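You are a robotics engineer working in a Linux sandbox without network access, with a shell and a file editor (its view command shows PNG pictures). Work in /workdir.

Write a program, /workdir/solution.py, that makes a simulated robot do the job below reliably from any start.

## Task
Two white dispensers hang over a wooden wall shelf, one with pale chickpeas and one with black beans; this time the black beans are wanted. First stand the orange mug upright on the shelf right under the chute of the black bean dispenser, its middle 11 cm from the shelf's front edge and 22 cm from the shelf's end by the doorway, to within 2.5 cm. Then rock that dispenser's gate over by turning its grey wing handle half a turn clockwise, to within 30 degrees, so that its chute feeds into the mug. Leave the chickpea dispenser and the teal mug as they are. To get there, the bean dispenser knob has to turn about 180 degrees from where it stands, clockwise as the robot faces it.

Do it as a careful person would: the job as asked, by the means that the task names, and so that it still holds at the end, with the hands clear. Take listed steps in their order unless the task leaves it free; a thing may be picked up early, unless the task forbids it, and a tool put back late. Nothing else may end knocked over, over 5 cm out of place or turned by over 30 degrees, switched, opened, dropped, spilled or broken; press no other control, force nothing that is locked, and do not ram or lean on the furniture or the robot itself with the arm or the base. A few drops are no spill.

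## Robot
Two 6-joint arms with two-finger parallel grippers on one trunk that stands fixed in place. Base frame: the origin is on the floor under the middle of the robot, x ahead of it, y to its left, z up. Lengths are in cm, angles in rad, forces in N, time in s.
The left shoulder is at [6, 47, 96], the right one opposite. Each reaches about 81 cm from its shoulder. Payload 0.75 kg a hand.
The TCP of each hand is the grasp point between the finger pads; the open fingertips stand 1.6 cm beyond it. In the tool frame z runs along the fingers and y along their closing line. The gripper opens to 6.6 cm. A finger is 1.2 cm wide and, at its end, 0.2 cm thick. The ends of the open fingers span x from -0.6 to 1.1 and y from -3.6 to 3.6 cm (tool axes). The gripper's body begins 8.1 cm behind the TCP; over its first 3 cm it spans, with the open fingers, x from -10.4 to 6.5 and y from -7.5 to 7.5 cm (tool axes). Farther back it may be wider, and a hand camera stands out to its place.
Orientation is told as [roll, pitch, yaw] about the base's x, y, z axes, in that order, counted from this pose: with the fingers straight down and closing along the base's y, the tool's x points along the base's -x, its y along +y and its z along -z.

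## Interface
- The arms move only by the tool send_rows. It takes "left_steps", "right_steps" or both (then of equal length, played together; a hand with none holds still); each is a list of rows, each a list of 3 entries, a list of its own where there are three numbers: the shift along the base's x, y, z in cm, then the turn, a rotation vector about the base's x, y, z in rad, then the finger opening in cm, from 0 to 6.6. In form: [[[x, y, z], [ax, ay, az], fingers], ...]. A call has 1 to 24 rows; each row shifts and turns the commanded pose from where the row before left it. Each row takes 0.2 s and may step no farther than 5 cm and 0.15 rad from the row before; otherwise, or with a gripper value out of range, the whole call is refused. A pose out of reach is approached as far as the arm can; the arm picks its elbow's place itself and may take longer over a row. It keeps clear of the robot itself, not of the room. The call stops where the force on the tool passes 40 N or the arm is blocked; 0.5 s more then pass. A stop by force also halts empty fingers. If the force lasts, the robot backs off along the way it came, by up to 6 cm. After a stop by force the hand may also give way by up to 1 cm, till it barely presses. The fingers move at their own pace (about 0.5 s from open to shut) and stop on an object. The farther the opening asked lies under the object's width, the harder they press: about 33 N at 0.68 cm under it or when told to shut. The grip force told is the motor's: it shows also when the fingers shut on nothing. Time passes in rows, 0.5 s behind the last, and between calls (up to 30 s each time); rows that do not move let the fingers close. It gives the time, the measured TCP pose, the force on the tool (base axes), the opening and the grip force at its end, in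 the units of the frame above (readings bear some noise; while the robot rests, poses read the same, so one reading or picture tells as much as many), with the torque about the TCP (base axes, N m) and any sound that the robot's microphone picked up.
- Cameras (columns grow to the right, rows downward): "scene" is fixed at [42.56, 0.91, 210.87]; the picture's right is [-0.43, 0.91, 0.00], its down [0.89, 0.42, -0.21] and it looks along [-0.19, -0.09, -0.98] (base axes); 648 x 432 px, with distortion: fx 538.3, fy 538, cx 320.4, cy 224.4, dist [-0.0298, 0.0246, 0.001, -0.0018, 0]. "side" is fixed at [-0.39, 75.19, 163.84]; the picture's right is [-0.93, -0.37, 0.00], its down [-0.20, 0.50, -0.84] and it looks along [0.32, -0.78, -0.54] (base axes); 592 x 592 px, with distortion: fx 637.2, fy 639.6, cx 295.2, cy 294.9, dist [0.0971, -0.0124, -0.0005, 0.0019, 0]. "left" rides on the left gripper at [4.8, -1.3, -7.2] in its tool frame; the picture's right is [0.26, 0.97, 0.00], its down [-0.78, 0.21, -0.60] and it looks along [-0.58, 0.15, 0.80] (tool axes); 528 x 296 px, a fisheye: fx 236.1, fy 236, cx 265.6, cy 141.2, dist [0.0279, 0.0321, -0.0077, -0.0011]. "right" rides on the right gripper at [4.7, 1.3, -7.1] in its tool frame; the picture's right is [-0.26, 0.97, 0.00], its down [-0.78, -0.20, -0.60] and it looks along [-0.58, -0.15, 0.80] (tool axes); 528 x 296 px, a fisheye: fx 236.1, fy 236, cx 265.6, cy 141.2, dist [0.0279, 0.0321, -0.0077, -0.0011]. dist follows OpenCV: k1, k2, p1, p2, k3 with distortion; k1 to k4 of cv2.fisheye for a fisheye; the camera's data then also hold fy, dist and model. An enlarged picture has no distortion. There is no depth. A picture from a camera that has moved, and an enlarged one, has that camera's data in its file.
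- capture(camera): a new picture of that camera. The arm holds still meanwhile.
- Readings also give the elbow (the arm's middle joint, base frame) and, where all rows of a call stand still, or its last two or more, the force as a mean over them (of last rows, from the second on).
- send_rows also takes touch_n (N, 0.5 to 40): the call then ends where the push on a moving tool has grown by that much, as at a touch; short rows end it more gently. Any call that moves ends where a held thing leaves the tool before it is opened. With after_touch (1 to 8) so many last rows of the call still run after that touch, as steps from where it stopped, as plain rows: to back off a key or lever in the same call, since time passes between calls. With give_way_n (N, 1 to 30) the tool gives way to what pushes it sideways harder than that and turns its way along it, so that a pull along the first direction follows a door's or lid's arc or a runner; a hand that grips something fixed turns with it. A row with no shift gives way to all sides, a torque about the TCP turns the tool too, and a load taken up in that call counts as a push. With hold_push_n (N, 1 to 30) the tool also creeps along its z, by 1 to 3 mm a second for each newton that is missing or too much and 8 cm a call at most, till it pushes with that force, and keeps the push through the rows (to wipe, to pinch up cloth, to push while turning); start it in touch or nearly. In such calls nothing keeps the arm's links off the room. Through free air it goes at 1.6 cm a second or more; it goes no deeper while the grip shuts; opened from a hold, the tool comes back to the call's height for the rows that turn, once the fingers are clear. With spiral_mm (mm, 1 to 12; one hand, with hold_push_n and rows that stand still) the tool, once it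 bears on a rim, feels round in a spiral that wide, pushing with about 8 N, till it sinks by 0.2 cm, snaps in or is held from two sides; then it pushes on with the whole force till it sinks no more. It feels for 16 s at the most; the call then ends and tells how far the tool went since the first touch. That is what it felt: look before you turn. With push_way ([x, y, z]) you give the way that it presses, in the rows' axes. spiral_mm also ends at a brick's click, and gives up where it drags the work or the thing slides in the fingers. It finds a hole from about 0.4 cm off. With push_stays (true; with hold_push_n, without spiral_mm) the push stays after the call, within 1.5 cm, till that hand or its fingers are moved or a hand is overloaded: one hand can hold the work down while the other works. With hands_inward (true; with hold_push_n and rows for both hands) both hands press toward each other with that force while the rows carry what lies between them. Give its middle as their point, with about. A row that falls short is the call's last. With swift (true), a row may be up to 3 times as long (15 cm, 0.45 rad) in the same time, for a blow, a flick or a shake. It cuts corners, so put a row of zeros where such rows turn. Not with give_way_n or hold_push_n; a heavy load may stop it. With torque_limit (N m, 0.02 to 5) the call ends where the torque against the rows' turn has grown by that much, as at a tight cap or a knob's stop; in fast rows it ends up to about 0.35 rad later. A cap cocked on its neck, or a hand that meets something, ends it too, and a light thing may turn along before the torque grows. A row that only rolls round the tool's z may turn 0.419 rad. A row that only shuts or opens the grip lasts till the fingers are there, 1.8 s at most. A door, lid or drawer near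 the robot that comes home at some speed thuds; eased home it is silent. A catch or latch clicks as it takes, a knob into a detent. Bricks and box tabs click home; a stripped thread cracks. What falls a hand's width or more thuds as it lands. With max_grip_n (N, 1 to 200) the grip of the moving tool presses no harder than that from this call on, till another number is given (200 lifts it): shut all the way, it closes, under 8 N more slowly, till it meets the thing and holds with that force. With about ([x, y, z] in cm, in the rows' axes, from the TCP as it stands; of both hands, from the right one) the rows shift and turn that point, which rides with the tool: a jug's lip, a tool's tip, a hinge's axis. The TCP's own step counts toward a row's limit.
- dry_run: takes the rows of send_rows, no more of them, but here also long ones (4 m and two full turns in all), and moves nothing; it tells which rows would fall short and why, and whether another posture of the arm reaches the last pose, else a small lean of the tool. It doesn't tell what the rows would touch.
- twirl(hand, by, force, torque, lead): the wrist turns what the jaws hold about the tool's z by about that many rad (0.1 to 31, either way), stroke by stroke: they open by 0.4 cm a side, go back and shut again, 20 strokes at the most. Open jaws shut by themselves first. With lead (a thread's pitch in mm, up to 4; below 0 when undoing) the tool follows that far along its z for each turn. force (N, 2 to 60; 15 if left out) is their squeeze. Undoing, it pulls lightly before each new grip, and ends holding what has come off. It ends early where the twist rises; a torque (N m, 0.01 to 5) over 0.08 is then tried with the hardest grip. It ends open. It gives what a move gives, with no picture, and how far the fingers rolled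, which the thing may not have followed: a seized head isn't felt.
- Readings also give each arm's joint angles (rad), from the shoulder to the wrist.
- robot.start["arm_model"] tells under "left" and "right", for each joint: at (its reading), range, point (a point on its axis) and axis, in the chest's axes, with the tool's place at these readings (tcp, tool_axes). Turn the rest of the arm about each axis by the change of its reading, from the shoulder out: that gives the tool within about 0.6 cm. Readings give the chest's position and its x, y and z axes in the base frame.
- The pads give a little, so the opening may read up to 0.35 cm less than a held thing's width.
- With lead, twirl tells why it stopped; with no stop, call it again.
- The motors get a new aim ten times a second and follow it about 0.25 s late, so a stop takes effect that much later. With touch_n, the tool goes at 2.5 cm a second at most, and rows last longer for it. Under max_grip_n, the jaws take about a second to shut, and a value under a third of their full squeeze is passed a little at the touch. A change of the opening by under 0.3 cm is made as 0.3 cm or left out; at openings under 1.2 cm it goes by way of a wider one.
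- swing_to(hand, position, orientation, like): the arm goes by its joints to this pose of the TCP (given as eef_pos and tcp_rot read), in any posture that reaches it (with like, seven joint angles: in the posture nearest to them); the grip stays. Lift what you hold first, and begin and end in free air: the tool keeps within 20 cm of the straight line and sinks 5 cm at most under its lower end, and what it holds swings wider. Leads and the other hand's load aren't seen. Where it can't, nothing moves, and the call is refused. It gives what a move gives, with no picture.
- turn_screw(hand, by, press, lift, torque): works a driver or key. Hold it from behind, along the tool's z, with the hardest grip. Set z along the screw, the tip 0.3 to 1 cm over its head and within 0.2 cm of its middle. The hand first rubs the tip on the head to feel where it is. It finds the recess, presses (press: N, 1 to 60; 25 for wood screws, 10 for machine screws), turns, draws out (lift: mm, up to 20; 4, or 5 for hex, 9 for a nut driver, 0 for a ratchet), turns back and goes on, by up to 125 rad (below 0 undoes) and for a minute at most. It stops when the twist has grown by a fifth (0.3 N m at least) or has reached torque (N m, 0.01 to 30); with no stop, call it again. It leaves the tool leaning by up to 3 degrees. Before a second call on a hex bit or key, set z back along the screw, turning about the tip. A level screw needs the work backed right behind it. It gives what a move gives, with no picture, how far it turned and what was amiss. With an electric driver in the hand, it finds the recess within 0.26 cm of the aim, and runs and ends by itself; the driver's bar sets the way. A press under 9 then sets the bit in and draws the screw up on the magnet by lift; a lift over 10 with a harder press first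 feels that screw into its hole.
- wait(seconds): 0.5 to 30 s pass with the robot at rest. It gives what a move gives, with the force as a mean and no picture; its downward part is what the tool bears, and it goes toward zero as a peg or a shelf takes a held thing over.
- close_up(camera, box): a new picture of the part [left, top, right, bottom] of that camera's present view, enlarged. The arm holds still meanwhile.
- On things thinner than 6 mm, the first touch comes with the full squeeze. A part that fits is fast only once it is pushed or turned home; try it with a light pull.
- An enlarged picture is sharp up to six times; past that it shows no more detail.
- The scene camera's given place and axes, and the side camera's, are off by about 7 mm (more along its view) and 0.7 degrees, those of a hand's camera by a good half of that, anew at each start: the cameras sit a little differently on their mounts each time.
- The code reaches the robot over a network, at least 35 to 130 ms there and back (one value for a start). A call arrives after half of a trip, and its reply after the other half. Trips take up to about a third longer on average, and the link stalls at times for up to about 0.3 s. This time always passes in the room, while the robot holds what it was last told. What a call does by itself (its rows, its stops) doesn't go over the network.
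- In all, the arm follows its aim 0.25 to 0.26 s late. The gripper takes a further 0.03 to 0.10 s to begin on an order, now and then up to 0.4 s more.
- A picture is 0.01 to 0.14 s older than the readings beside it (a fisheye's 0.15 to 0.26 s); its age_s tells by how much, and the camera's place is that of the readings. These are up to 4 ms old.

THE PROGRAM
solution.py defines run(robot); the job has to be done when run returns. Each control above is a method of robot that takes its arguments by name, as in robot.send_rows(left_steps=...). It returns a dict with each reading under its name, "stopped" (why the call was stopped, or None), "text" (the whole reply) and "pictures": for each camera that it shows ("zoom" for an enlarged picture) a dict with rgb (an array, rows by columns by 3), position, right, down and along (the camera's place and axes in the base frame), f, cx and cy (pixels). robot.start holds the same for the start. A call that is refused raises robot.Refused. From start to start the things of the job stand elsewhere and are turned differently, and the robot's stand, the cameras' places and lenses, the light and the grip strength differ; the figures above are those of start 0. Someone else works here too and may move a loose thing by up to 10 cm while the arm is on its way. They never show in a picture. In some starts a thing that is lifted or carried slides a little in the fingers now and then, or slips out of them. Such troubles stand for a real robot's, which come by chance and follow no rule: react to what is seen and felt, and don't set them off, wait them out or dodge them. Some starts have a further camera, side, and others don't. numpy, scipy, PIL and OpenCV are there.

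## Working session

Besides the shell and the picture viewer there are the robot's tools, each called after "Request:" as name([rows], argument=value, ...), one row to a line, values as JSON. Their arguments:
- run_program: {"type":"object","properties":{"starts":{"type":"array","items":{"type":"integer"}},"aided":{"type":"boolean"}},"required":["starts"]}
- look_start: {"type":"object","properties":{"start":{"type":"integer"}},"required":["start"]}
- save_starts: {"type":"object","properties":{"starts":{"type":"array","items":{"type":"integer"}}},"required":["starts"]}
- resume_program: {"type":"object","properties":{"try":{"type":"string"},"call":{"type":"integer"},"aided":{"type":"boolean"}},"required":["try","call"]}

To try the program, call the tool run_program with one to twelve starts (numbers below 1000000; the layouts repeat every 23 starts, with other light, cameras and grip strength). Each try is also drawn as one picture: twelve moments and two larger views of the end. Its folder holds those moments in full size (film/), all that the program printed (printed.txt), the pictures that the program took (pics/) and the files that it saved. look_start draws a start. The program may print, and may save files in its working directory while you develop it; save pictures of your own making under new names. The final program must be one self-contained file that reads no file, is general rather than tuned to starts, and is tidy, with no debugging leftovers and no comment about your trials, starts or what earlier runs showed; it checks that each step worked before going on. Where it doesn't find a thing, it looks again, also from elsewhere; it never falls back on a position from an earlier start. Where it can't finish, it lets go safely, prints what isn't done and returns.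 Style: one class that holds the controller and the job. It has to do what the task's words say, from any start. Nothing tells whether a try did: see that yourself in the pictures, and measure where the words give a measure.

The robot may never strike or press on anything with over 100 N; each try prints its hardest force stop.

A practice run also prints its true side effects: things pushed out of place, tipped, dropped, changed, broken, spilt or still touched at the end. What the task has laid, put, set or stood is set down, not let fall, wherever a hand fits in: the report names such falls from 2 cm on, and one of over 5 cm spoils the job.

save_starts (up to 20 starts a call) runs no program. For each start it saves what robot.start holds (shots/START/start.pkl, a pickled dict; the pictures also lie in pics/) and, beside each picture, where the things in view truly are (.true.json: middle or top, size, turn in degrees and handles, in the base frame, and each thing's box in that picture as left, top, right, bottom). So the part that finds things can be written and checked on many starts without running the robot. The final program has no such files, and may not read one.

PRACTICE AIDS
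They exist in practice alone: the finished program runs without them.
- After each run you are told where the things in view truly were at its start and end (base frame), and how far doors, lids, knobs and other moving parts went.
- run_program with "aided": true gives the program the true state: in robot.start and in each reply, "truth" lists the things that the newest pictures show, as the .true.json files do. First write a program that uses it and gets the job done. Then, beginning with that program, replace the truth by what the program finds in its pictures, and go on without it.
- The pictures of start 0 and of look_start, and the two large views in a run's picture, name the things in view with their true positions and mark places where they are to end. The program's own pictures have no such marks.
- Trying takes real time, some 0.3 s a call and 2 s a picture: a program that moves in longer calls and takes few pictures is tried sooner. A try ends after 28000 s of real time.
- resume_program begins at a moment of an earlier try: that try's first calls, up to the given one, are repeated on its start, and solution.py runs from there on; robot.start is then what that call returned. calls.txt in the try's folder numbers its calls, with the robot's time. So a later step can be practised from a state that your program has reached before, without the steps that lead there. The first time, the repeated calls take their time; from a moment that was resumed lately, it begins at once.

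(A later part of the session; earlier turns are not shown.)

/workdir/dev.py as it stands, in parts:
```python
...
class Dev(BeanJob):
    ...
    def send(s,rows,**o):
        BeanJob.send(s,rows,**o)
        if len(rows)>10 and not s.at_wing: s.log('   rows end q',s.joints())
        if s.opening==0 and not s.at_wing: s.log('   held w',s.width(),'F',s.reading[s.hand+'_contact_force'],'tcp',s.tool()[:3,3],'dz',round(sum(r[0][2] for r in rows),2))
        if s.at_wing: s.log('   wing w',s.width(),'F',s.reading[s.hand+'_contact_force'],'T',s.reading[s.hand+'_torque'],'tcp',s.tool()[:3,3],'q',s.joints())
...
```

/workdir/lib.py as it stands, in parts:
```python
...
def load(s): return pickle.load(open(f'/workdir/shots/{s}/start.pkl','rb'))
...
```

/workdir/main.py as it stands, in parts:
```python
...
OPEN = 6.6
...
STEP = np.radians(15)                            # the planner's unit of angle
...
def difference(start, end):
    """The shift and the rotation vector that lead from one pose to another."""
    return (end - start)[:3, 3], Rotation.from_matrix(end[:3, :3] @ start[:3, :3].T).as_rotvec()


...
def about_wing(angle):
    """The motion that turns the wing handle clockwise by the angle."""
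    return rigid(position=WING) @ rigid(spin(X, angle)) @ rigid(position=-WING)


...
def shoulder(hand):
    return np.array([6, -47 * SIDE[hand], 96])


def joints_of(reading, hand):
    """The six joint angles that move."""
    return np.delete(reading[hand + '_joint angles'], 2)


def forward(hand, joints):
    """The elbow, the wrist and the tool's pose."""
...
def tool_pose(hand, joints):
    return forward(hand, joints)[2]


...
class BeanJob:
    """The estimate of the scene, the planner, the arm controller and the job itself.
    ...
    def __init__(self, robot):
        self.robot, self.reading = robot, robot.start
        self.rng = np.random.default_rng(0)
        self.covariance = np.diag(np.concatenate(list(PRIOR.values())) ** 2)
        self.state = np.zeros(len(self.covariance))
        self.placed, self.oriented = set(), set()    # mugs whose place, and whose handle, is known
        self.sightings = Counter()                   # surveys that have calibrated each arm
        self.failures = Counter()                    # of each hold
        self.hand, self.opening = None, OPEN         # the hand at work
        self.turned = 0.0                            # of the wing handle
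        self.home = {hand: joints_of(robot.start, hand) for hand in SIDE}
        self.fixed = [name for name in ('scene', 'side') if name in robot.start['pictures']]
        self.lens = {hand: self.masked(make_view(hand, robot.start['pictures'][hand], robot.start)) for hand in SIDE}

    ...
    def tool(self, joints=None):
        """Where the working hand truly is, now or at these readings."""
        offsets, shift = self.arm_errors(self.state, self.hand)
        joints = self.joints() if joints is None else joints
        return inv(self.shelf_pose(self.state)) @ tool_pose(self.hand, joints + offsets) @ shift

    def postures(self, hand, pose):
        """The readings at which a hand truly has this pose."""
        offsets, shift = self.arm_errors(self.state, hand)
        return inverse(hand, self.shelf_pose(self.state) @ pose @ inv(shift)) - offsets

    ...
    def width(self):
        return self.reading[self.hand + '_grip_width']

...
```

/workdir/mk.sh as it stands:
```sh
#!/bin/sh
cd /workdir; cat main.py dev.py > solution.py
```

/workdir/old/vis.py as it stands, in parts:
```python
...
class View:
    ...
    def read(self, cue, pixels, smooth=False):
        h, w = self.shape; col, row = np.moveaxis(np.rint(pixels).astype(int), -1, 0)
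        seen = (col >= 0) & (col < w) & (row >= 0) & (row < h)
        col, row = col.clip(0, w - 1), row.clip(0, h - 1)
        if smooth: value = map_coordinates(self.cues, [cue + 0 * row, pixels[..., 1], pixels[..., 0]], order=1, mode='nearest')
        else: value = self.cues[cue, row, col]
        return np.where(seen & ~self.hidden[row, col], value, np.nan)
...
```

```bash
cd /workdir && sed -n 700,1103p main.py
```

```text
        """How clear the working arm is of the room and of the robot's trunk in these postures."""
        shelf, poses, (centres, radii) = self.shelf_pose(self.state), self.tool(joints), hand_balls(self.opening)
        elbow, wrist, _ = forward(self.hand, joints)
        forearm = np.stack([elbow + share * (wrist - elbow) for share in np.linspace(0, 0.9, 6)], -2)
        balls = apply(shelf @ poses, centres)
        trunk = np.minimum(to_box(balls, (-25, 20), (-62, 62), (0, 84)), to_drum(balls, shoulder(self.hand), 9, (0, 104)))
        return np.min([self.hand_room(poses, self.opening, MUGS), (trunk - radii).min(-1),
                       self.distance(apply(inv(shelf), forearm), MUGS).min(-1) - 4.5], 0)

    # ------------------------------------------------------------ Planning

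    def options(self, spots, steps, azimuths):
        """For each hold, hand and branch: the (spot, azimuth) pairs that it reaches and the costs between them.

        Spot 0 is where the mug stands and spot 1 is the goal, where only the handle can be held.
        """
        for hold in HOLDS:
            places = np.repeat(spots[:, None], len(azimuths), 1)
            places[1] -= BULGE / 2 * heading(azimuths + hold.bearing * STEP)
            pose = holding(hold, places, azimuths)
            poses = np.array([pose, rigid(position=LIFT * Z) @ pose, drawn_back(pose, 5)])
            joints = np.array([self.postures(hand, poses) for hand in SIDE])
            able = usable(joints).all(2) & (np.ptp(joints, axis=2).max(-1) < 1)
            able[:, :, 1] &= hold.by_handle
            some, tight = able.any((0, 1)), np.full(places.shape[:2], np.inf)
            tight[some] = tightness(self.hand_room(poses[:, some], hold.opening).min(0))
            bearings = [hold.bearing] if hold.by_handle else range(hold.bearing + 3, hold.bearing + 22)
            for (h, hand), branch in itertools.product(enumerate(SIDE), (0, 1)):
                s, a = np.nonzero(able[h, branch] & np.isfinite(tight))
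                if len(s):
                    q = joints[h, branch, 0, s, a]
                    costs = (1 + hold.risk + 0.5 * self.failures[hold] + tight[s, a, None] + tight[s, a]
                             + 0.02 * np.abs(a[:, None] - a) + 0.005 * norm(spots[s, None] - spots[s], axis=-1))
                    costs[np.abs(q[:, None] - q).max(-1) > 2.2] = np.inf
                    ends = np.c_[places[s, a, :2], azimuths[a]]
                    for bearing in bearings:
                        yield (hand, branch, hold), s, (steps[a] + bearing) % 24, ends, costs

    def stages(self):
        """The grips open from where the mug stands, cheapest first, each costed all the way to the goal."""
        here, yaw = self.mug()
        now, steps = round(yaw / STEP), np.arange(-8, 9)
        spots = np.vstack([here, GOAL, grid([FRONT, -1.5], np.arange(-8, 21, 4), [0])])
        options = list(self.options(spots, steps, yaw + (steps - now) * STEP))
        free = self.mug_room(np.repeat(spots[:, None], 24, 1), yaw + (np.arange(24) - now) * STEP) > 1.5
        free[0] = False
        remaining = np.full(free.shape, np.inf)      # cost to the goal, by spot and direction of the handle
        remaining[1] = 0
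        for _ in range(3):
            later = np.where(free, remaining, np.inf)
            for _, s, direction, _, costs in options:
                np.minimum.at(remaining, (s, direction), (costs + later[s, direction]).min(1))
        later, stages = np.where(free, remaining, np.inf), []
        for grip, s, direction, ends, costs in options:
            for start in np.flatnonzero((s == 0) & (direction == now % 24)):
                total = costs[start] + later[s, direction] + 0.4 * (grip[0] != self.hand)
                stages += [Stage(total[end], *grip, ends[start], ends[end])
                           for end in np.argsort(total)[:6] if np.isfinite(total[end])]
        return sorted(stages, key=lambda stage: stage.cost)

    def carriage(self, stage):
        """The roomiest way to carry out a stage, as rows of (x, y, azimuth), and the cost of its tightest part."""
        start, end, ways = stage.start, stage.end, []
        for slide, swivel, pull in itertools.product(((0, 1), (0.33, 0.67)), ((0.33, 0.67), (0, 1), (0, 0), (1, 1)),
                                                     (0, 0.5, 1)):
            via = start + np.c_[slide, slide, swivel] * (end - start)
            via[:, 0] += pull * np.minimum(FRONT - via[:, 0], 0)
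            knots = np.vstack([start, via, end])
            ways.append([np.interp(np.linspace(0, 3, 19), range(4), column) for column in knots.T])
        ways = np.swapaxes(ways, 1, 2)
        spots, azimuths = ways * [1, 1, 0], ways[..., 2]
        poses = holding(stage.hold, spots + LIFT * Z, azimuths)
        joints = self.postures(stage.hand, poses)[stage.branch]
        mug_room = self.mug_room(spots, self.mug()[1] + azimuths - start[2])
        able = (usable(joints, 0.05).all(1) & (np.abs(np.diff(joints, axis=1)).max((1, 2)) < 0.7)
                & (mug_room.min(1) > min(1.5, mug_room[0, 0] - 0.1)))
        if not able.any():
            return None, np.inf
        room = np.minimum(self.hand_room(poses[able], 1.0), ROOM + 1)
        best = (room.min(1) + 0.1 * room.mean(1) - 0.01 * norm(np.diff(spots[able], axis=1), axis=-1).sum(1)).argmax()
        return ways[able][best], tightness(room[best].min())

    def plan(self):
        """The next stage on the cheapest way to the goal."""
        best, lowest = None, np.inf
        for stage in self.stages()[:150]:
            if stage.cost < lowest:
                cost = stage.cost + 0.5 * self.carriage(stage)[1]
                if cost < lowest:
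                    best, lowest = stage, cost
        if best is None:
            raise RuntimeError('no grip gets the mug from where it stands to the chute')
        return best

    def viewpoint(self, tried):
        """A posture in free air that sees the mug and the dispensers and differs from those tried."""
        count, uniform, points = 4000, self.rng.uniform, self.mug_points()
        y = points[:, 1].mean()
        targets = np.c_[np.full(count, -3), uniform(-4, 4, count) + uniform(0, 1, count) * y, uniform(12, 28, count)]
        poses = aim(targets, uniform(-0.9, 0.9, count), uniform(1.0, 1.65, count), np.pi)
        poses, dispenser = drawn_back(poses, uniform(12, 26, count)), grid([-4.5, 8], [-4, 4], [15, 24])
        worth = sum(weight * self.in_sight(self.hand, poses, some)
                    for weight, some in ((2, points), (1, dispenser), (0.5, dispenser + SPACING * Y)))
        joints = self.postures(self.hand, poses)
        worth = worth - 0.08 * np.abs(joints - self.joints()).sum(-1) - 0.02 * norm(poses[:, :3, 3] - [-4, y / 2, 12], axis=1)
        for posture in tried:
            worth -= np.maximum(0, 1 - np.abs(joints - posture).sum(-1) / 1.6)
        able = usable(joints)
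        joints = joints[able][np.argsort(-worth[able])[:300]]
        joints = joints[self.arm_room(joints) > 7]
        if not len(joints):
            raise RuntimeError('the arm has no free place to look from')
        return joints[0]

    def plan_turn(self):
        """Hand, branch and poses of the stroke that turns the wing handle farthest toward the half turn."""
        angles, leans = np.linspace(self.turned, np.pi, 37), np.radians([0, -6, 6, -12, 12])
        best, highest = None, -np.inf
        for hand, regrip, azimuth, pitch in itertools.product(SIDE, (0, np.pi), leans, leans):
            poses = about_wing(angles) @ aim(WING, azimuth, np.pi / 2 + pitch, regrip)
            before = drawn_back(poses[0], 6)
            joints = self.postures(hand, np.array([before, drawn_back(poses[0], 3), *poses]))
            able = usable(joints, 0.04)[:, 1:] & (np.abs(np.diff(joints, axis=1)).max(-1) < 0.6) & usable(joints[:, :1])
            for branch, count in enumerate(able.cumprod(1).sum(1) - 1):
                if count > 6:
                    worth = (3 * angles[count - 1] + 2 * self.in_sight(hand, before, self.mug_points())
                             - 4 * np.hypot(azimuth, pitch) - 0.6 * (hand != self.hand))
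                    if worth > highest:
                        best, highest = (hand, branch, poses[:count]), worth
        if best is None:
            raise RuntimeError('no arm reaches the wing handle')
        return best

    # ------------------------------------------------------------ Moving the working arm

    def joints(self):
        return joints_of(self.reading, self.hand)

    def order(self, control, **arguments):
        self.reading = {**self.reading, **control(**arguments)}
        return self.reading['stopped']

    def width(self):
        return self.reading[self.hand + '_grip_width']

    def grip(self, opening):
        if opening != self.opening:
            self.opening = opening
            self.order(self.robot.send_rows, **{self.hand + '_steps': [[[0, 0, 0], [0, 0, 0], opening]]})

    def send(self, rows, **options):
        for first in range(0, len(rows), 24):
            if self.order(self.robot.send_rows, **{self.hand + '_steps': rows[first:first + 24]}, **options):
                raise RuntimeError(self.reading['stopped'])

    def rows(self, poses, pace=1.5):
        """Rows of at most `pace` that lead through the poses."""
        joints, rows = self.joints(), []
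        for pose in poses:
            following = min(self.postures(self.hand, pose), key=lambda posture: np.abs(posture - joints).sum())
            shift, twist = difference(tool_pose(self.hand, joints), tool_pose(self.hand, following))
            count = int(max(norm(shift) / pace, norm(twist) / 0.1)) + 1
            rows += [[(shift / count).tolist(), (twist / count).tolist(), self.opening]] * count
            joints = following
        return rows

    def move(self, pose):
        self.send(self.rows([pose]))

    def miss(self, pose):
        shift, twist = difference(self.tool(), pose)
        return norm(shift) + 5 * norm(twist)

    def glide(self, pose, stride=2.5, within=np.inf):
        """Go straight to a pose in strides, each of which makes up for what the soft joints lagged."""
        start, count = self.tool(), int(self.miss(pose) / stride) + 1
        shift, twist = difference(start, pose)
        for share in np.arange(1, count + 1) / count:
            self.move(rigid(cv2.Rodrigues(share * twist)[0] @ start[:3, :3], start[:3, 3] + share * shift))
        for _ in range(2):
            if self.miss(pose) > within:
                self.move(pose)

    def route(self, start, goal):
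        """Postures that lead from one to another by straight joint moves through free air."""
        shares, ramp = np.linspace(0, 1, 21)[:, None], np.linspace(-0.5, 7.5, 21)
        first, last = self.arm_room(np.array([start, goal]))
        needed, best, most = np.minimum(6, np.r_[first + ramp, last + ramp[::-1]]), None, -2.5
        for scatter in np.linspace(0, 0.9, 200):
            detour = self.rng.normal([0, -0.5, 0.3, 0, 0, 0], [0.7, 0.5, 0.5, 1, 1, 1])
            via = np.clip((start + goal) / 2 + scatter * detour, LOW + 0.1, HIGH - 0.1)
            spare = (self.arm_room(np.vstack([start + shares * (via - start), via + shares * (goal - via)])) - needed).min()
            if spare > most:
                best, most = [start, via, goal] if scatter else [start, goal], spare
            if most >= 0:
                break
        if best is None:
            raise RuntimeError('the arm has no free way')
        return best

    def swing(self, goal):
        """Go to a posture, in hops short enough to keep to the route."""
        route = self.route(self.joints(), goal)
        for start, end in zip(route, route[1:]):
            hops = int(np.abs((end - start) * [2, 2, 2, 1, 1, 0.5]).max() / 1.3) + 1
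            for joints in np.linspace(start, end, hops + 1)[1:]:
                pose = tool_pose(self.hand, joints)
                angles = Rotation.from_matrix(pose[:3, :3] @ DOWN).as_euler('xyz')
                try:
                    if self.order(self.robot.swing_to, hand=self.hand, position=pose[:3, 3].tolist(),
                                  orientation=angles.tolist(), like=np.insert(joints, 2, 0).tolist()):
                        raise RuntimeError(self.reading['stopped'])
                except self.robot.Refused:
                    self.send(self.rows(self.tool(np.linspace(self.joints(), joints, 16)[1:]), pace=3))
        self.reset(self.hand + '_sway', 0)

    def use(self, hand):
        """Make this the working hand, or none; the other one goes back to where it began."""
        if self.hand not in (None, hand):
            self.grip(OPEN)
            self.swing(self.home[self.hand])
        self.hand = hand

    # ------------------------------------------------------------ The job

    def find_scene(self):
        """Find the shelf and the mugs with the fixed cameras, or else with the hands' cameras turned inward."""
        for cameras, turns in ((['scene'], 0), (self.fixed, 0), ([*self.fixed, *SIDE], 0), ([*self.fixed, *SIDE], 6)):
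            if turns:
                self.order(self.robot.send_rows, **{hand + '_steps': [[[0, 0, 0], [0, 0, 0.1 * side], OPEN]] * turns
                                                    for hand, side in SIDE.items()})
            if self.place_shelf([self.look(camera) for camera in cameras]):
                break
        else:
            raise RuntimeError('the shelf with the dispensers was not found')
        views = [view for view in self.close_ups() if self.study(view, 'shelf')]
        for mug in MUGS if views else ():
            self.observe(mug, views)

    def survey(self, hand):
        """Look from one free place after another until the arm is calibrated and the mug and its handle are seen."""
        self.use(hand)
        self.grip(OPEN)
        tried = []
        for _ in range(5):
            tried.append(self.viewpoint(tried))
            self.swing(tried[-1])
            view = self.look(hand)
            if not self.study(view, 'shelf'):
                self.reset(hand + '_arm', 0)
                self.sightings[hand] = 0
                continue
            self.sightings[hand] += 1
            self.observe('teal', [view])
            if self.observe('orange', [view]) or self.observe('orange', [*self.close_ups(), view]):
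                if self.sightings[hand] >= 2:
                    return
        raise RuntimeError('the orange mug and its handle were not seen')

    def mug_at_goal(self):
        """Whether the mug's axis and the middle of its whole outline are both well within the tolerance."""
        spot, yaw = self.mug()
        off = max(norm(spot - GOAL), norm(spot + BULGE * heading(yaw) - GOAL))
        return 'orange' in self.oriented and off < (2.3 if self.turned else 1.9)

    def approach(self, stage):
        """Swing to a place short of the grip from which the camera sees the mug."""
        grasp = holding(stage.hold, stage.start * [1, 1, 0], stage.start[2])
        up, back, tilt = grid([-3, 0, 2, 4, 6], [6, 8, 11], [-0.15, 0, 0.25]).T
        poses = grasp @ rigid(spin(Y, tilt), np.c_[up, 0 * up, -back])
        joints = self.postures(self.hand, poses)[stage.branch]
        self.grip(OPEN)
        worth = (3 * self.in_sight(self.hand, poses, self.mug_points()) + np.minimum(self.arm_room(joints), 4)
                 - 0.5 * np.abs(joints - self.postures(self.hand, grasp)[stage.branch]).sum(1) - 9 * ~usable(joints))
        self.swing(joints[worth.argmax()])

    def take(self, stage):
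        """Close in on the mug, looking on the way, and grip it. Gives the stage as it truly starts."""
        hold, (planned_spot, planned_yaw) = stage.hold, self.mug()
        for back, stride in ((4.5, 2.5), (2.2, 2.5), (0, 1.1)):
            if not self.observe('orange', [self.look(self.hand)]):
                raise RuntimeError('the mug is out of sight')
            spot, yaw = self.mug()
            if norm(spot - planned_spot) > 1.5 or abs(wrapped(yaw - planned_yaw)) > STEP:
                raise RuntimeError('the mug is not where it was')
            azimuth = stage.start[2] + wrapped(yaw - planned_yaw) * hold.by_handle
            self.grip(hold.opening)
            self.glide(drawn_back(holding(hold, spot, azimuth), back), stride, within=0.25)
        self.grip(0)
        if not (0.6 < self.width() < 1.9 if hold.by_handle else 0.1 < self.width() < 0.9):
            self.failures[hold] += 1
            raise RuntimeError('the fingers missed the mug')
        return stage._replace(start=np.r_[spot[:2], azimuth])

    def carry(self, stage):
        """Lift the held mug and carry it low over the shelf."""
        way, _ = self.carriage(stage)
        if way is None:
            self.failures[stage.hold] += 1
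            raise RuntimeError('there is no way to carry the mug')
        poses = holding(stage.hold, way * [1, 1, 0] + LIFT * Z, way[:, 2])
        self.glide(poses[0], 4, within=0.5)
        for pose in poses[2:-1:2]:
            self.glide(pose, 4)
        self.glide(poses[-1], 4, within=0.3)
        self.reset('orange', [*way[-1, :2], self.mug()[1] + way[-1, 2] - way[0, 2]], [0.8, 0.8, 0.2])

    def release(self, hold):
        """Lower the mug, if it is held, till it stands on the shelf; open the fingers and draw back."""
        with suppress(RuntimeError):
            for _ in range(6):
                above = self.tool()[2, 3] - holding(hold, GOAL, 0.0)[2, 3]
                if self.opening or self.width() < 0.1 or above < 0.15:
                    break
                self.move(rigid(position=-min(above, 0.7) * Z) @ self.tool())
        self.grip(hold.opening)
        self.glide(drawn_back(self.tool(), 6), 1.6)

    def move_mug(self):
        """Do the next stage toward the chute, or first calibrate the arm that it needs."""
        stage = self.plan()
        if self.sightings[stage.hand] < 2:
            self.survey(stage.hand)
            return
        self.use(stage.hand)
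        self.approach(stage)
        try:
            self.carry(self.take(stage))
        finally:
            self.release(stage.hold)
        self.grip(OPEN)
        if not self.observe('orange', [self.look(self.hand)]):
            self.forget_mug()

    def turn_wing(self):
        """Grip the wing handle, make sure that the mug stands under the chute, and turn."""
        hand, branch, poses = self.plan_turn()
        if self.sightings[hand] < 2:
            self.survey(hand)
            return
        self.use(hand)
        self.grip(OPEN)
        self.swing(self.postures(hand, drawn_back(poses[0], 6))[branch])
        try:
            for back in (3, 0):
                if not self.study(self.look(hand), 'shelf'):
                    raise RuntimeError('the dispenser is not where it was expected')
                self.glide(drawn_back(poses[0], back), 1.6, within=0.2)
            view = self.look(hand)
            seen = self.observe('orange', [view]) or self.observe('orange', [*self.close_ups(), view])
            if not (seen and self.mug_at_goal()):
                raise RuntimeError('the mug is not under the chute')
            self.grip(0)
            self.stroke(self.turned + norm(difference(poses[0], poses[-1])[1]))
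        finally:
            self.grip(OPEN)
            self.glide(drawn_back(self.tool(), 6))
        self.survey(hand)

    def stroke(self, goal):
        """Turn the gripped wing on to this angle. The hand gives way, so that the wing's own axis leads it."""
        for _ in range(10):
            if not 0.6 < self.width() < 1.7:
                raise RuntimeError('the wing handle is not between the fingers')
            if goal - self.turned < 0.05:
                return
            start = self.tool()
            rows = self.rows(about_wing(min(goal - self.turned, 2 * STEP) * np.linspace(0, 1, 7)[1:]) @ start)
            try:
                self.send([[[0, 0, 0], twist, 0] for _, twist, _ in rows], give_way_n=3)
            finally:
                self.turned += difference(start, self.tool())[1][0] * (self.width() > 0.6)

    def work(self):
        self.find_scene()
        for _ in range(ROUNDS):
            try:
                if 'orange' not in self.oriented:
                    shelf = self.shelf_pose(self.state)[:3, 3]
                    self.survey(self.hand or min(SIDE, key=lambda hand: norm(shoulder(hand) - shelf)))
                elif not self.mug_at_goal():
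                    self.move_mug()
                elif self.turned < TURN_ENOUGH:
                    self.turn_wing()
                else:
                    return
            except RuntimeError as trouble:
                print(f'Looking again: {trouble}.')
                self.forget_mug()

    def run(self):
        try:
            self.work()
            self.use(None)
        except (RuntimeError, self.robot.Refused) as trouble:
            print(f'Stopped: {trouble}.')
        if not self.mug_at_goal():
            print('Not done: the orange mug is not known to stand under the bean chute.')
        if self.turned < TURN_ENOUGH:
            print(f'Not done: the wing handle has turned {np.degrees(self.turned):.0f} of 180 degrees.')


def run(robot):
    BeanJob(robot).run()
```

```bash
cd /workdir && cat dev.py && cat ev.py && cat t8.py && cat lib.py && cat e7.py && ls runs
```

```text
# ---- dev hooks
import time
np.set_printoptions(precision=2,suppress=True,linewidth=200)
def overlay(view, dbg, text='', size=(528,296)):
    im = (255 * (view.picture['rgb'][:, :, ::-1] / 255.) ** .6).astype(np.uint8)
    im[view.hidden] = im[view.hidden] * .7 + np.array([60, 0, 40])
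    sc=min(size[0]/im.shape[1],size[1]/im.shape[0]); im = cv2.resize(im, None, fx=sc, fy=sc, interpolation=cv2.INTER_AREA)
    if dbg:
        for p, s, g in zip(dbg[0].pixels, dbg[1][2], dbg[1][3]):
            c = tuple(np.rint(((p + .5) * sc - .5) * 8).astype(int)); cv2.circle(im, c, 8, (0, 255, 0) if g else (0, 0, 255) if s else (255, 128, 0), -1, cv2.LINE_AA, 3)
    cv2.putText(im, text, (5, 18), 0, .55, (0, 255, 255), 2)
    return im
def sheet(ims, cols, out):
    if not ims: return
    h = max(i.shape[0] for i in ims); w = max(i.shape[1] for i in ims); c = np.zeros((h * -(-len(ims) // cols), w * cols, 3), np.uint8)
    for k, i in enumerate(ims): c[k // cols * h:k // cols * h + i.shape[0], k % cols * w:k % cols * w + i.shape[1]] = i
    cv2.imwrite(out, c)
def tell(st):
    h = st.hold
    return f"{st.cost:.1f} {st.hand[0].upper()}{st.branch} {'h' if h.by_handle else 'rim'}{h.bearing * 15 - 180 * h.by_handle}/{np.degrees(h.pitch):.0f}{'f' if h.roll else 'n'} {np.degrees(st.start[2]):.0f}>{np.degrees(st.end[2]):.0f}@{st.end[0]:.0f},{st.end[1]:.0f}"
class Dev(BeanJob):
    def __init__(s,robot):
        s.ims=[];s.lines=[];s.dbg=None;s.low=9;s.fmax=0
        BeanJob.__init__(s,robot)
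    def log(s,*a,loud=False):
        t=' '.join(str(k) for k in a);s.lines.append(f"{s.reading['time']:.0f}s "+t)
        if loud: print(t)
    def m(s,mug='orange'): return str(s.state[SLOT[mug]]*[1,1,57.3])+('' if mug in s.oriented else '?' if mug in s.placed else '??')
    def measure_edges(s,view,edges,reach):
        r=BeanJob.measure_edges(view,edges,reach);s.dbg=edges,r;return r
    def study(s,view,*things):
        s.dbg=None;ok=BeanJob.study(s,view,*things)
        q=f"{s.dbg[1][3][s.dbg[0].first].sum()}/{s.dbg[1][2][s.dbg[0].first].sum()}" if s.dbg else '-'
        if things!=('fingers',) or not ok:
            s.log(f'  #{len(s.ims)} study',view.name,*things,q,'ok' if ok else 'FAIL',s.m(things[0]) if things[0] in MUGS else s.state[SLOT['shelf']])
            s.ims.append(overlay(view,s.dbg,f'{len(s.ims)} {things[0]} {q} {"" if ok else "FAIL"}'))
        return ok
    def observe(s,mug,views):
        r=BeanJob.observe(s,mug,views);s.log(' observe',mug,r,s.m(mug));return r
    def order(s,control,**a):
        try: r=BeanJob.order(s,control,**a)
        except Exception as e: s.log('REFUSED',e,s.joints(),np.array(a.get('like',[])),loud=True);raise
        if r: s.log('STOP',r,loud=True)
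        if s.hand and 'camera' not in a:
            room=float(s.hand_room(s.tool(),s.width()))
            if not s.at_wing: s.low=min(s.low,room)
            s.fmax=max(s.fmax,norm(s.reading[s.hand+'_contact_force']))
        return r
    at_wing=False
    def plan(s):
        t=time.process_time();st=BeanJob.plan(s);s.log('plan',s.m(),tell(st),f'{time.process_time()-t:.0f}s');return st
    def survey(s,h): s.log('survey',h);BeanJob.survey(s,h)
    def take(s,stage):
        s.low=9;s.fmax=0;st=BeanJob.take(s,stage);s.log('took',s.m(),tell(stage),'w',s.width(),f'room {s.low:.1f} F {s.fmax:.0f}',loud=True);s.low=9;s.fmax=0;return st
    def release(s,hold):
        w=s.width();BeanJob.release(s,hold);s.log('  released w',w,f'room {s.low:.1f} F {s.fmax:.0f}',loud=True)
    def plan_turn(s):
        r=BeanJob.plan_turn(s);s.log('turn plan',r[0],r[1],len(r[2]),r[2][0][:3,2],s.postures(r[0],r[2][[0,-1]])[r[1]]);return r
    def send(s,rows,**o):
        BeanJob.send(s,rows,**o)
        if len(rows)>10 and not s.at_wing: s.log('   rows end q',s.joints())
        if s.opening==0 and not s.at_wing: s.log('   held w',s.width(),'F',s.reading[s.hand+'_contact_force'],'tcp',s.tool()[:3,3],'dz',round(sum(r[0][2] for r in rows),2))
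        if s.at_wing: s.log('   wing w',s.width(),'F',s.reading[s.hand+'_contact_force'],'T',s.reading[s.hand+'_torque'],'tcp',s.tool()[:3,3],'q',s.joints())
    def stroke(s,twist):
        s.at_wing=True;s.fmax=0;s.log('wing',s.hand,s.m(),'w',s.width(),s.tool()[:3,3],loud=True)
        try: BeanJob.stroke(s,twist)
        finally: s.at_wing=False;s.log(f'  turned {np.degrees(s.turned):.0f} w',s.width(),f'F {s.fmax:.0f}',loud=True)
def run(robot):
    b=Dev(robot)
    try: b.run()
    finally:
        b.log('end',b.m(),'teal',b.m('teal'),f"{b.reading['time']:.0f}s cpu {time.process_time():.0f}",loud=True)
        open('log.txt','w').write('\n'.join(b.lines)+'\n')
        for k in range(0,len(b.ims),16): sheet(b.ims[k:k+16],4,f'dbg{k//16}.jpg')
import sys,re,glob
for d in sorted(sum((glob.glob(f'/workdir/runs/{a}*') for a in sys.argv[2:]),[])):
    print('==',d)
    for l in open(d+'/log.txt'):
        if re.search(sys.argv[1],l): print(l.rstrip()[:200])
import os;os.environ['OMP_NUM_THREADS']=os.environ['OPENBLAS_NUM_THREADS']='1'
exec(open('/workdir/main.py').read()+open('/workdir/dev.py').read())
import lib,sys
from multiprocessing import Pool
def setup(s):
    b=Dev(SimpleNamespace(start=lib.load(s)));o,F=lib.frame(s);yaw=np.arctan2(F[1,0],F[0,0]);b.reset('shelf',[*o,yaw]);th=lib.truth(s)
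    for m in MUGS:
        t=th.get(m+' beaker');a=np.radians(t['yaw'])-yaw if t else -1.22
        c=((np.array(t['centre'])-o)@F)[:2] if t else np.array([0.6,{11:22,15:33,12:36,16:24}[s]])
        b.reset(m,[*(c-1.9*heading(a)[:2]),a]);b.placed.add(m);b.oriented.add(m)
    return b
def sim(b,turn=True):
    line=f'{b.m()} ';t0=time.time()
    for i in range(5):
        try: st=b.plan()
        except RuntimeError: line+=' NONE';break
        way,c=b.carriage(st);room=b.hand_room(holding(st.hold,way*[1,1,0],way[:,2]),st.hold.opening)
        line+=' | '+tell(st)+f' r{room[0]:.1f}/{room[-1]:.1f}';o=b.state[SLOT['orange']];o[:]=[*st.end[:2],o[2]+st.end[2]-st.start[2]];b.hand=st.hand
        if b.mug_at_goal():break
    if turn:
        h,k,P=b.plan_turn();line+=f' || {h[0]}{k} n{len(P)} {P[0][:3,2]} up{P[0][2,0]:.0f}'
    return line+f'  {time.time()-t0:.0f}s'
def one(s): return f'{s} '+sim(setup(s))
if __name__=='__main__':
    with Pool(2) as p: print('\n'.join(p.map(one,range(23))))
import numpy as np, cv2, pickle, json, glob
from scipy.spatial.transform import Rotation as Rot
def proj(p,P):
    P=np.asarray(P,float); R=np.array([p['right'],p['down'],p['along']],float)
    q=(P-np.array(p['position']))@R.T
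    fy=p.get('fy',p['f']); d=p.get('dist'); m=p.get('model')
    if m=='fisheye':
        r=np.hypot(q[...,0],q[...,1]); t=np.arctan2(r,q[...,2]); t2=t*t
        k=t*(1+d[0]*t2+d[1]*t2**2+d[2]*t2**3+d[3]*t2**4)/np.maximum(r,1e-9)
        x,y=q[...,0]*k,q[...,1]*k
    else:
        x,y=q[...,0]/q[...,2],q[...,1]/q[...,2]
        if d is not None:
            r2=x*x+y*y;k=1+d[0]*r2+d[1]*r2*r2+d[4]*r2**3
            x,y=x*k+2*d[2]*x*y+d[3]*(r2+2*x*x),y*k+d[2]*(r2+2*y*y)+2*d[3]*x*y
    return np.stack([p['f']*x+p['cx'],fy*y+p['cy']],-1)
def load(s): return pickle.load(open(f'/workdir/shots/{s}/start.pkl','rb'))
def truth(s):
    th={}
    for f in glob.glob(f'/workdir/shots/{s}/pics/*.true.json'):
        for t in json.load(open(f))['things']: th.setdefault(t['name'],t)
    return th
def frame(s):
    k=truth(s)['bean dispenser knob']; a=np.array(k['axis']); yaw=np.arctan2(a[1],a[0])
    R=Rot.from_euler('z',yaw).as_matrix()
    return np.array(k['pivot'])+R@[4.6,0,-20.5],R
import pickle
def run(robot):
    b=Dev(robot);b.find_scene();log=[];rng=np.random.default_rng(1)
    try:
      for h in ('left','right'):
        try: b.survey(h)
        except RuntimeError as e: print(e);continue
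        base=aim(np.array([-16,12 if h=='left' else -4,10.]),-.3 if h=='left' else .3,1.2,np.pi)
        qs=[q for q in b.postures(h,base) if usable(q,.3)]
        if not qs: print('none',h);continue
        b.swing(qs[0]);cmd=tool_pose(h,qs[0]);c0=cmd.copy();qc=qs[0]
        def note(tag):
            nonlocal qc
            qc=min(inverse(h,cmd),key=lambda q:np.abs(q-qc).sum());log.append((h,tag,qc,b.joints(),b.reading[h+'_contact_force'],b.reading[h+'_torque']))
        note('swing')
        for leg in range(14):
            goal=rigid(cv2.Rodrigues(rng.uniform(-.15,.15,3))[0]@c0[:3,:3],c0[:3,3]+rng.uniform(-3.5,3.5,3))
            sh,tw=difference(cmd,goal)
            for k in range(4):
                b.send([[(sh/4).tolist(),(tw/4).tolist(),OPEN]]);cmd=rigid(cv2.Rodrigues(tw/4)[0]@cmd[:3,:3],cmd[:3,3]+sh/4);note('move')
            if leg%4==0: b.order(robot.wait,seconds=1.0);note('wait')
    finally: pickle.dump(log,open('lag.pkl','wb'))
002_start1
004_start0
004_start15
004_start17
005_start15
006_start15
007_start15
008_start1
009_start9
010_start8
011_start9
012_start1
012_start19
012_start8
012_start9
013_start1
014_start1
014_start14
015_start14
016_start10
016_start11
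016_start12
016_start15
016_start18
016_start7
017_start1
017_start15
017_start9
```

```bash
cd /workdir && cp main.py old/main_ctx3.py && sh mk.sh && python - <<'E'
import pickle,numpy as np
np.set_printoptions(precision=0,suppress=True,linewidth=200)
log=pickle.load(open('runs/017_start15/lag.pkl','rb'))
prev=None
for h,tag,qc,q,F,T in log[:45]:
    print(h[0],tag[:4],'dcmd',(qc-prev[0])*1000 if prev is not None else '', 'dq',(q-prev[1])*1000 if prev is not None else '','cmd-q',(qc-q)*1000)
    prev=qc,q
E
python ev.py 'took|released|observe orange|plan|held' 016_start10 | cut -c1-170 | head -70
```

```text
l swin dcmd  dq  cmd-q [ -4.  -6. -12.   9.   1.   5.]
l move dcmd [-11.  47. -81. -60.  58.  82.] dq [-11.  40. -67. -42.  50.  74.] cmd-q [ -4.   1. -26.  -9.   9.  13.]
l move dcmd [-10.  50. -88. -52.  61.  77.] dq [ -9.  52. -90. -58.  63.  80.] cmd-q [ -5.  -1. -24.  -3.   7.   9.]
l move dcmd [-10.  55. -97. -45.  64.  74.] dq [ -12.   60. -105.  -43.   63.   73.] cmd-q [ -3.  -6. -16.  -5.   8.  10.]
l move dcmd [  -9.   61. -109.  -40.   67.   73.] dq [  -9.   61. -107.  -42.   66.   77.] cmd-q [ -3.  -5. -18.  -2.   9.   6.]
l wait dcmd [0. 0. 0. 0. 0. 0.] dq [ 0.  2. -7. -4.  4.  4.] cmd-q [ -3.  -7. -11.   2.   5.   2.]
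l move dcmd [  12. -101.  162.   20.  -81.  -80.] dq [  6. -58. 158.  30. -70. -93.] cmd-q [  3. -50.  -7.  -8.  -6.  15.]
l move dcmd [ 14. -90. 138.  19. -77. -70.] dq [ 12. -93. 137.  16. -75. -68.] cmd-q [  6. -47.  -6.  -5.  -7.  13.]
l move dcmd [ 16. -83. 123.  20. -75. -63.] dq [ 17. -83. 121.  19. -79. -59.] cmd-q [  5. -47.  -4.  -4.  -4.   9.]
l move dcmd [ 18. -78. 111.  21. -74. -58.] dq [ 21. -74.  99.   7. -71. -42.] cmd-q [  2. -51.   8.  10.  -7.  -7.]
l move dcmd [ -1.  51. -57.  36.  34.   5.] dq [  0.   6. -36.  33.  24.   0.] cmd-q [  1.  -6. -14.  13.   2.  -2.]
l move dcmd [ -0.  53. -61.  32.  33.  10.] dq [  0.  52. -60.  45.  30.   0.] cmd-q [  1.  -5. -14.  -0.   6.   8.]
l move dcmd [  0.  54. -65.  28.  33.  15.] dq [  0.  59. -75.  14.  40.  29.] cmd-q [  1. -10.  -4.  14.  -1.  -5.]
l move dcmd [  1.  56. -69.  25.  33.  21.] dq [  0.  58. -71.  28.  31.  16.] cmd-q [  2. -12.  -2.  11.   0.  -1.]
l move dcmd [  3. -48.  60.  48. -50. -62.] dq [  0.  -2.  42.  39. -43. -47.] cmd-q [  5. -58.  16.  20.  -7. -15.]
l move dcmd [  4. -46.  55.  53. -48. -66.] dq [  5. -52.  62.  56. -51. -70.] cmd-q [  4. -52.   9.  17.  -4. -11.]
l move dcmd [  4. -43.  51.  60. -46. -71.] dq [  6. -44.  53.  73. -49. -82.] cmd-q [  2. -51.   7.   4.  -2.   0.]
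l move dcmd [  5. -41.  46.  68. -44. -78.] dq [  3. -43.  45.  57. -42. -70.] cmd-q [  4. -49.   8.  15.  -4.  -8.]
l move dcmd [  10.   14.  -65. -219.   14.  216.] dq [  12.   -2.  -50. -202.    9.  212.] cmd-q [  2. -33.  -7.  -2.   1.  -4.]
l move dcmd [  10.   20.  -73. -202.   38.  200.] dq [   9.    0.  -70. -199.   37.  197.] cmd-q [  4. -13. -10.  -5.   2.  -1.]
l move dcmd [  11.   26.  -81. -173.   59.  172.] dq [  12.   21.  -82. -178.   59.  176.] cmd-q [ 3. -8. -9. -0.  2. -4.]
l move dcmd [  12.   33.  -91. -142.   77.  143.] dq [  13.   31.  -88. -140.   75.  136.] cmd-q [  1.  -6. -11.  -3.   3.   3.]
l wait dcmd [0. 0. 0. 0. 0. 0.] dq [ 0.  2. -3. -5.  4.  2.] cmd-q [ 1. -8. -8.  2. -1.  1.]
l move dcmd [ -23.   -6.   41.  105.  -46. -130.] dq [ -18.    0.   28.   98.  -39. -124.] cmd-q [ -4. -13.   5.   9.  -8.  -6.]
l move dcmd [ -23.   -1.   36.  119.  -36. -143.] dq [ -23.    0.   38.  113.  -38. -138.] cmd-q [ -5. -15.   3.  15.  -6. -11.]
l move dcmd [ -23.    3.   30.  130.  -24. -154.] dq [ -21.    2.   28.  135.  -30. -160.] cmd-q [ -7. -13.   5.  10.   0.  -4.]
l move dcmd [ -23.    7.   24.  137.  -11. -159.] dq [ -27.    7.   18.  127.   -5. -152.] cmd-q [ -3. -13.  11.  20.  -6. -11.]
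l move dcmd [ -0. -29.  60.  77.  18. -43.] dq [  0.  -2.  71.  93.   2. -60.] cmd-q [ -3. -40.   0.   4.  10.   5.]
l move dcmd [  0. -27.  58.  72.  21. -39.] dq [  0. -16.  46.  59.  24. -22.] cmd-q [ -3. -51.  12.  18.   7. -12.]
l move dcmd [  1. -26.  56.  68.  23. -35.] dq [ -2. -24.  54.  72.  31. -39.] cmd-q [ -0. -53.  14.  14.  -1.  -8.]
l move dcmd [  1. -24.  54.  64.  25. -31.] dq [  0. -32.  68.  71.  21. -36.] cmd-q [  1. -45.   1.   6.   3.  -3.]
l move dcmd [ 12.  10. -30. -60. -53.  38.] dq [  9.  -1. -16. -49. -41.  28.] cmd-q [  5. -34. -13.  -5.  -9.   7.]
l move dcmd [ 13.  12. -31. -70. -51.  47.] dq [ 13.   0. -21. -57. -58.  33.] cmd-q [  4. -22. -23. -19.  -2.  21.]
l move dcmd [ 13.  14. -33. -83. -49.  59.] dq [  14.    0.  -42. -100.  -44.   78.] cmd-q [  4.  -8. -14.  -1.  -7.   3.]
l move dcmd [ 14.  16. -35. -98. -46.  74.] dq [ 14.  15. -36. -98. -45.  72.] cmd-q [  4.  -7. -13.  -2.  -8.   5.]
l move dcmd [ -6.  32. -49.  -0.  39.  51.] dq [  0.  30. -46.  -7.  24.  54.] cmd-q [ -3.  -5. -15.   5.   7.   1.]
l move dcmd [ -6.  33. -50.   2.  38.  50.] dq [ -5.  33. -50.   2.  41.  51.] cmd-q [ -3.  -5. -15.   6.   4.  -0.]
l move dcmd [ -5.  34. -52.   4.  37.  49.] dq [ -5.  33. -51.   9.  34.  41.] cmd-q [ -4.  -3. -16.   1.   7.   8.]
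l move dcmd [ -5.  36. -54.   6.  36.  49.] dq [ -4.  35. -54.   2.  35.  56.] cmd-q [ -5.  -3. -16.   5.   8.   1.]
l wait dcmd [0. 0. 0. 0. 0. 0.] dq [-1.  2. -5.  0.  2.  2.] cmd-q [ -4.  -5. -11.   5.   6.  -1.]
l move dcmd [ -14.  -25.   74.  100.  -31. -157.] dq [ -11.    0.   49.   76.  -24. -131.] cmd-q [ -7. -30.  14.  29.  -0. -27.]
l move dcmd [ -15.  -21.   68.  110.  -21. -166.] dq [ -19.    0.   73.  126.  -16. -185.] cmd-q [ -3. -50.   9.  13.  -6.  -8.]
l move dcmd [ -16.  -17.   63.  118.  -11. -172.] dq [ -14.  -16.   68.  124.  -16. -174.] cmd-q [ -5. -51.   5.   7.  -1.  -6.]
l move dcmd [ -16.  -13.   58.  121.   -0. -174.] dq [ -19.  -16.   57.  115.   -2. -168.] cmd-q [ -2. -48.   6.  12.   1. -12.]
l move dcmd [ -1.   2.   7.   0.  13. -17.] dq [  0.  -1.   9.  12.   6. -26.] cmd-q [ -3. -45.   4.   1.   8.  -3.]
== /workdir/runs/016_start10
0s  observe orange True [ 3.91  6.56 89.03]
0s plan [ 3.91  6.56 89.03] 3.2 L0 h-90/62n -1>-31@-0,-1 2s
12s  observe orange True [ 3.89  6.37 90.52]
16s  observe orange True [ 3.97  6.29 91.24]
16s plan [ 3.97  6.29 91.24] 2.2 L0 h-90/62n 1>-44@-0,-1 2s
25s  observe orange True [ 4.04  6.33 87.44]
31s  observe orange False [ 4.04  6.33 87.44]
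35s   released w 2.59 room 2.5 F 20
41s  observe orange True [-3.18 -0.47 90.56]
41s plan [-3.18 -0.47 90.56] 1.3 L0 h-60/62n -29>-29@0,-1 2s
50s  observe orange True [-3.03 -0.6  90.74]
54s  observe orange True [-3.04 -0.67 89.8 ]
57s  observe orange True [-3.2  -0.66 89.19]
61s took [-3.2  -0.66 89.19] 1.3 L0 h-60/62n -29>-29@0,-1 w 0.9 room 2.9 F 18
62s    held w 0.9 F [-6.1, 9.2, -3.5] tcp [-3.24  6.96  5.11] dz 1.53
62s    held w 0.9 F [0.0, 2.5, -5.5] tcp [-3.16  6.97  5.46] dz 1.22
63s    held w 0.9 F [4.4, -5.9, -5.7] tcp [-3.1   6.86  5.78] dz 0.88
64s    held w 1.08 F [10.5, -13.7, -3.2] tcp [-3.54  6.72  6.84] dz 0.54
65s    held w 0.79 F [11.7, -15.8, -1.8] tcp [-3.7   7.03  6.85] dz -0.53
66s    held w 0.79 F [9.4, -12.2, -1.9] tcp [-4.05  6.87  6.83] dz -0.52
66s    held w 0.79 F [6.1, -9.6, 1.9] tcp [-4.16  6.81  6.74] dz -0.49
67s    held w 0.79 F [-7.0, 7.3, -1.6] tcp [-4.14  6.85  6.67] dz -0.4
68s    held w 0.79 F [-10.0, 12.1, 0.7] tcp [-3.67  6.83  6.83] dz -0.34
69s    held w 0.79 F [-12.5, 14.8, 1.3] tcp [-2.49  6.61  6.58] dz -0.49
70s    held w 0.79 F [-11.9, 13.4, 1.3] tcp [-1.2   6.62  6.69] dz -0.23
70s    held w 0.79 F [-10.8, 12.4, 2.5] tcp [0.18 6.73 6.57] dz -0.35
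71s    held w 0.79 F [-3.9, 2.7, 6.1] tcp [0.28 6.8  6.59] dz -0.25
72s    held w 0.79 F [-3.6, 3.8, 4.8] tcp [0.25 6.8  6.39] dz -0.26
73s    held w 0.79 F [1.4, -3.4, 10.4] tcp [0.29 6.83 6.32] dz -0.71
74s    held w 0.79 F [1.1, -2.6, 10.9] tcp [0.33 6.84 5.64] dz -0.71
74s    held w 0.79 F [1.5, -2.5, 11.8] tcp [0.3  6.84 5.25] dz -0.71
75s    held w 0.79 F [0.7, -3.6, 11.5] tcp [0.29 6.78 5.13] dz -0.43
76s    held w 0.79 F [1.9, -3.1, 12.7] tcp [0.31 6.77 5.12] dz -0.31
77s    held w 0.79 F [1.2, -3.3, 13.6] tcp [0.31 6.75 5.03] dz -0.3
82s   released w 0.79 room 0.9 F 20
84s  observe orange True [-1.35  1.56 16.59]
92s  observe orange False [-1.37  1.66  2.43]?
92s  observe orange True [ -1.39   1.63 111.22]
92s plan [ -1.39   1.63 111.22] 1.1 L0 h-30/55f -39>-24@1,-1 2s
103s  observe orange True [ -1.36   1.59 112.17]
110s  observe orange True [ -1.33   1.74 112.68]
113s  observe orange True [ -1.34   1.83 112.72]
116s took [ -1.34   1.83 112.72] 1.1 L0 h-30/55f -39>-24@1,-1 w 0.86 room 3.6 F 18
117s    held w 0.86 F [-8.9, 9.4, -5.2] tcp [-4.19  8.64  5.36] dz 1.48
117s    held w 0.86 F [-2.0, 1.6, -7.1] tcp [-4.27  8.73  5.21] dz 0.93
118s    held w 0.86 F [1.4, -1.7, -7.8] tcp [-4.21  8.8   5.76] dz 1.08
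119s    held w 0.86 F [-0.3, -1.6, -6.8] tcp [-4.11  8.61  6.29] dz 0.53
120s    held w 0.86 F [-4.6, 7.1, -7.1] tcp [-3.79  8.41  7.16] dz -0.02
121s    held w 0.86 F [-12.0, 14.9, -4.9] tcp [-3.61  8.12  7.76] dz -0.89
122s    held w 0.86 F [-10.9, 15.6, -4.1] tcp [-3.89  7.48  6.33] dz -1.62
122s    held w 0.86 F [-12.1, 15.6, -2.7] tcp [-4.2   6.85  6.21] dz -0.17
123s    held w 0.86 F [-11.4, 16.0, -2.0] tcp [-4.44  6.08  6.36] dz -0.04
124s    held w 0.86 F [-12.4, 16.8, -4.6] tcp [-4.3   5.74  6.26] dz -0.07
125s    held w 0.86 F [-12.8, 16.4, -3.2] tcp [-3.94  5.54  6.32] dz 0.02
126s    held w 0.86 F [-11.2, 15.4, -2.6] tcp [-3.67  5.5   6.17] dz -0.04
126s    held w 0.86 F [0.0, -1.3, 5.0] tcp [-3.5   5.29  6.08] dz -0.7
127s    held w 0.86 F [1.8, -3.8, 5.7] tcp [-3.51  5.32  5.42] dz -0.7
128s    held w 0.86 F [1.6, -3.4, 6.8] tcp [-3.48  5.23  4.68] dz -0.64
133s   released w 0.86 room 1.9 F 22
135s  observe orange True [  1.17  -0.64 127.35]
135s turn plan left 1 37 [ 1.  0. -0.] [[ 1.18  0.81  0.61  1.69 -1.22  1.39]
150s  observe orange True [  1.07  -0.96 125.82]
172s  observe orange True [  1.13  -1.   125.83]
```

```bash
cd /workdir && python - <<'E'
s=open('main.py').read()
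def rep(a,b):
    global s
    assert s.count(a)==1,(s.count(a),a)
    s=s.replace(a,b)
rep('''        self.hand, self.opening = None, OPEN         # the hand at work
''','''        self.hand, self.opening = None, OPEN         # the hand at work
        self.lead = np.zeros(6)                      # how far its joints' commands are ahead, within their play
''')
rep('''    def order(self, control, **arguments):
        self.reading = {**self.reading, **control(**arguments)}
        return self.reading['stopped']
''','''    def play(self):
        """How far each joint's command has to be ahead, either way, before the joint follows against its friction."""
        reach = norm((forward(self.hand, self.joints())[1] - shoulder(self.hand))[:2])
        return np.array([3, 2 + 0.35 * reach, 8, 4, 5, 4]) / 1000

    def order(self, control, **arguments):
        """Call a control and keep its readings. Tells why it was stopped, if it was."""
        before, self.reading = self.reading, {**self.reading, **control(**arguments)}
        if self.hand:
            moved, play = self.joints() - joints_of(before, self.hand), self.play()
            self.lead = np.where(np.abs(moved) > 0.004, np.sign(moved) * play, (self.lead - moved).clip(-play, play))
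            self.lead *= not self.reading['stopped']
        return self.reading['stopped']
''')
rep('''    def rows(self, poses, pace=1.5):
        """Rows of at most `pace` that lead through the poses."""
        joints, rows = self.joints(), []
        for pose in poses:
            following = min(self.postures(self.hand, pose), key=lambda posture: np.abs(posture - joints).sum())
            shift, twist = difference(tool_pose(self.hand, joints), tool_pose(self.hand, following))
            count = int(max(norm(shift) / pace, norm(twist) / 0.1)) + 1
            rows += [[(shift / count).tolist(), (twist / count).tolist(), self.opening]] * count
            joints = following
        return rows

    def move(self, pose):
        self.send(self.rows([pose]))
''','''    def rows(self, start, end, pace=1.5):
        """Rows of at most `pace` that lead from one posture to another."""
        shift, twist = difference(tool_pose(self.hand, start), tool_pose(self.hand, end))
        count = int(max(norm(shift) / pace, norm(twist) / 0.1)) + 1
        return [[(shift / count).tolist(), (twist / count).tolist(), self.opening]] * count

    def posture_for(self, pose):
        return min(self.postures(self.hand, pose), key=lambda posture: np.abs(posture - self.joints()).sum())

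    def move(self, pose):
        """Take up the joints' play first, so that they all start together, then go to the pose."""
        start, end = self.joints(), self.posture_for(pose)
        lead = np.where(np.abs(end - start) > 0.002, np.sign(end - start) * self.play(), self.lead)
        rows = self.rows(start, start + lead - self.lead, 4) + self.rows(start, end)
        self.lead = lead + end - start
        self.send(rows)
''')
rep('''                    self.send(self.rows(self.tool(np.linspace(self.joints(), joints, 16)[1:]), pace=3))
''','''                    way = np.linspace(self.joints(), joints, 16)
                    self.send([row for step in zip(way, way[1:]) for row in self.rows(*step, 3)])
''')
rep('''            rows = self.rows(about_wing(min(goal - self.turned, 2 * STEP) * np.linspace(0, 1, 7)[1:]) @ start)
''','''            rows = self.rows(self.joints(), self.posture_for(about_wing(min(goal - self.turned, 2 * STEP)) @ start))
''')
open('main.py','w').write(s)
d=open('dev.py').read()
d=d.replace('''    def plan_turn(s):''','''    def move(s,pose):
        a=s.tool();BeanJob.move(s,pose);sh,tw=difference(s.tool(),pose);s.log('    move',(pose-a)[:3,3],'miss',sh,f'{np.degrees(norm(tw)):.1f}','w',s.width())
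    def plan_turn(s):''')
d=d.replace('''        if s.opening==0 and not s.at_wing: s.log('   held w',s.width(),'F',s.reading[s.hand+'_contact_force'],'tcp',s.tool()[:3,3],'dz',round(sum(r[0][2] for r in rows),2))
''','')
open('dev.py','w').write(d)
E
sh mk.sh; python -c "import solution"
```

```text
(no output)
```

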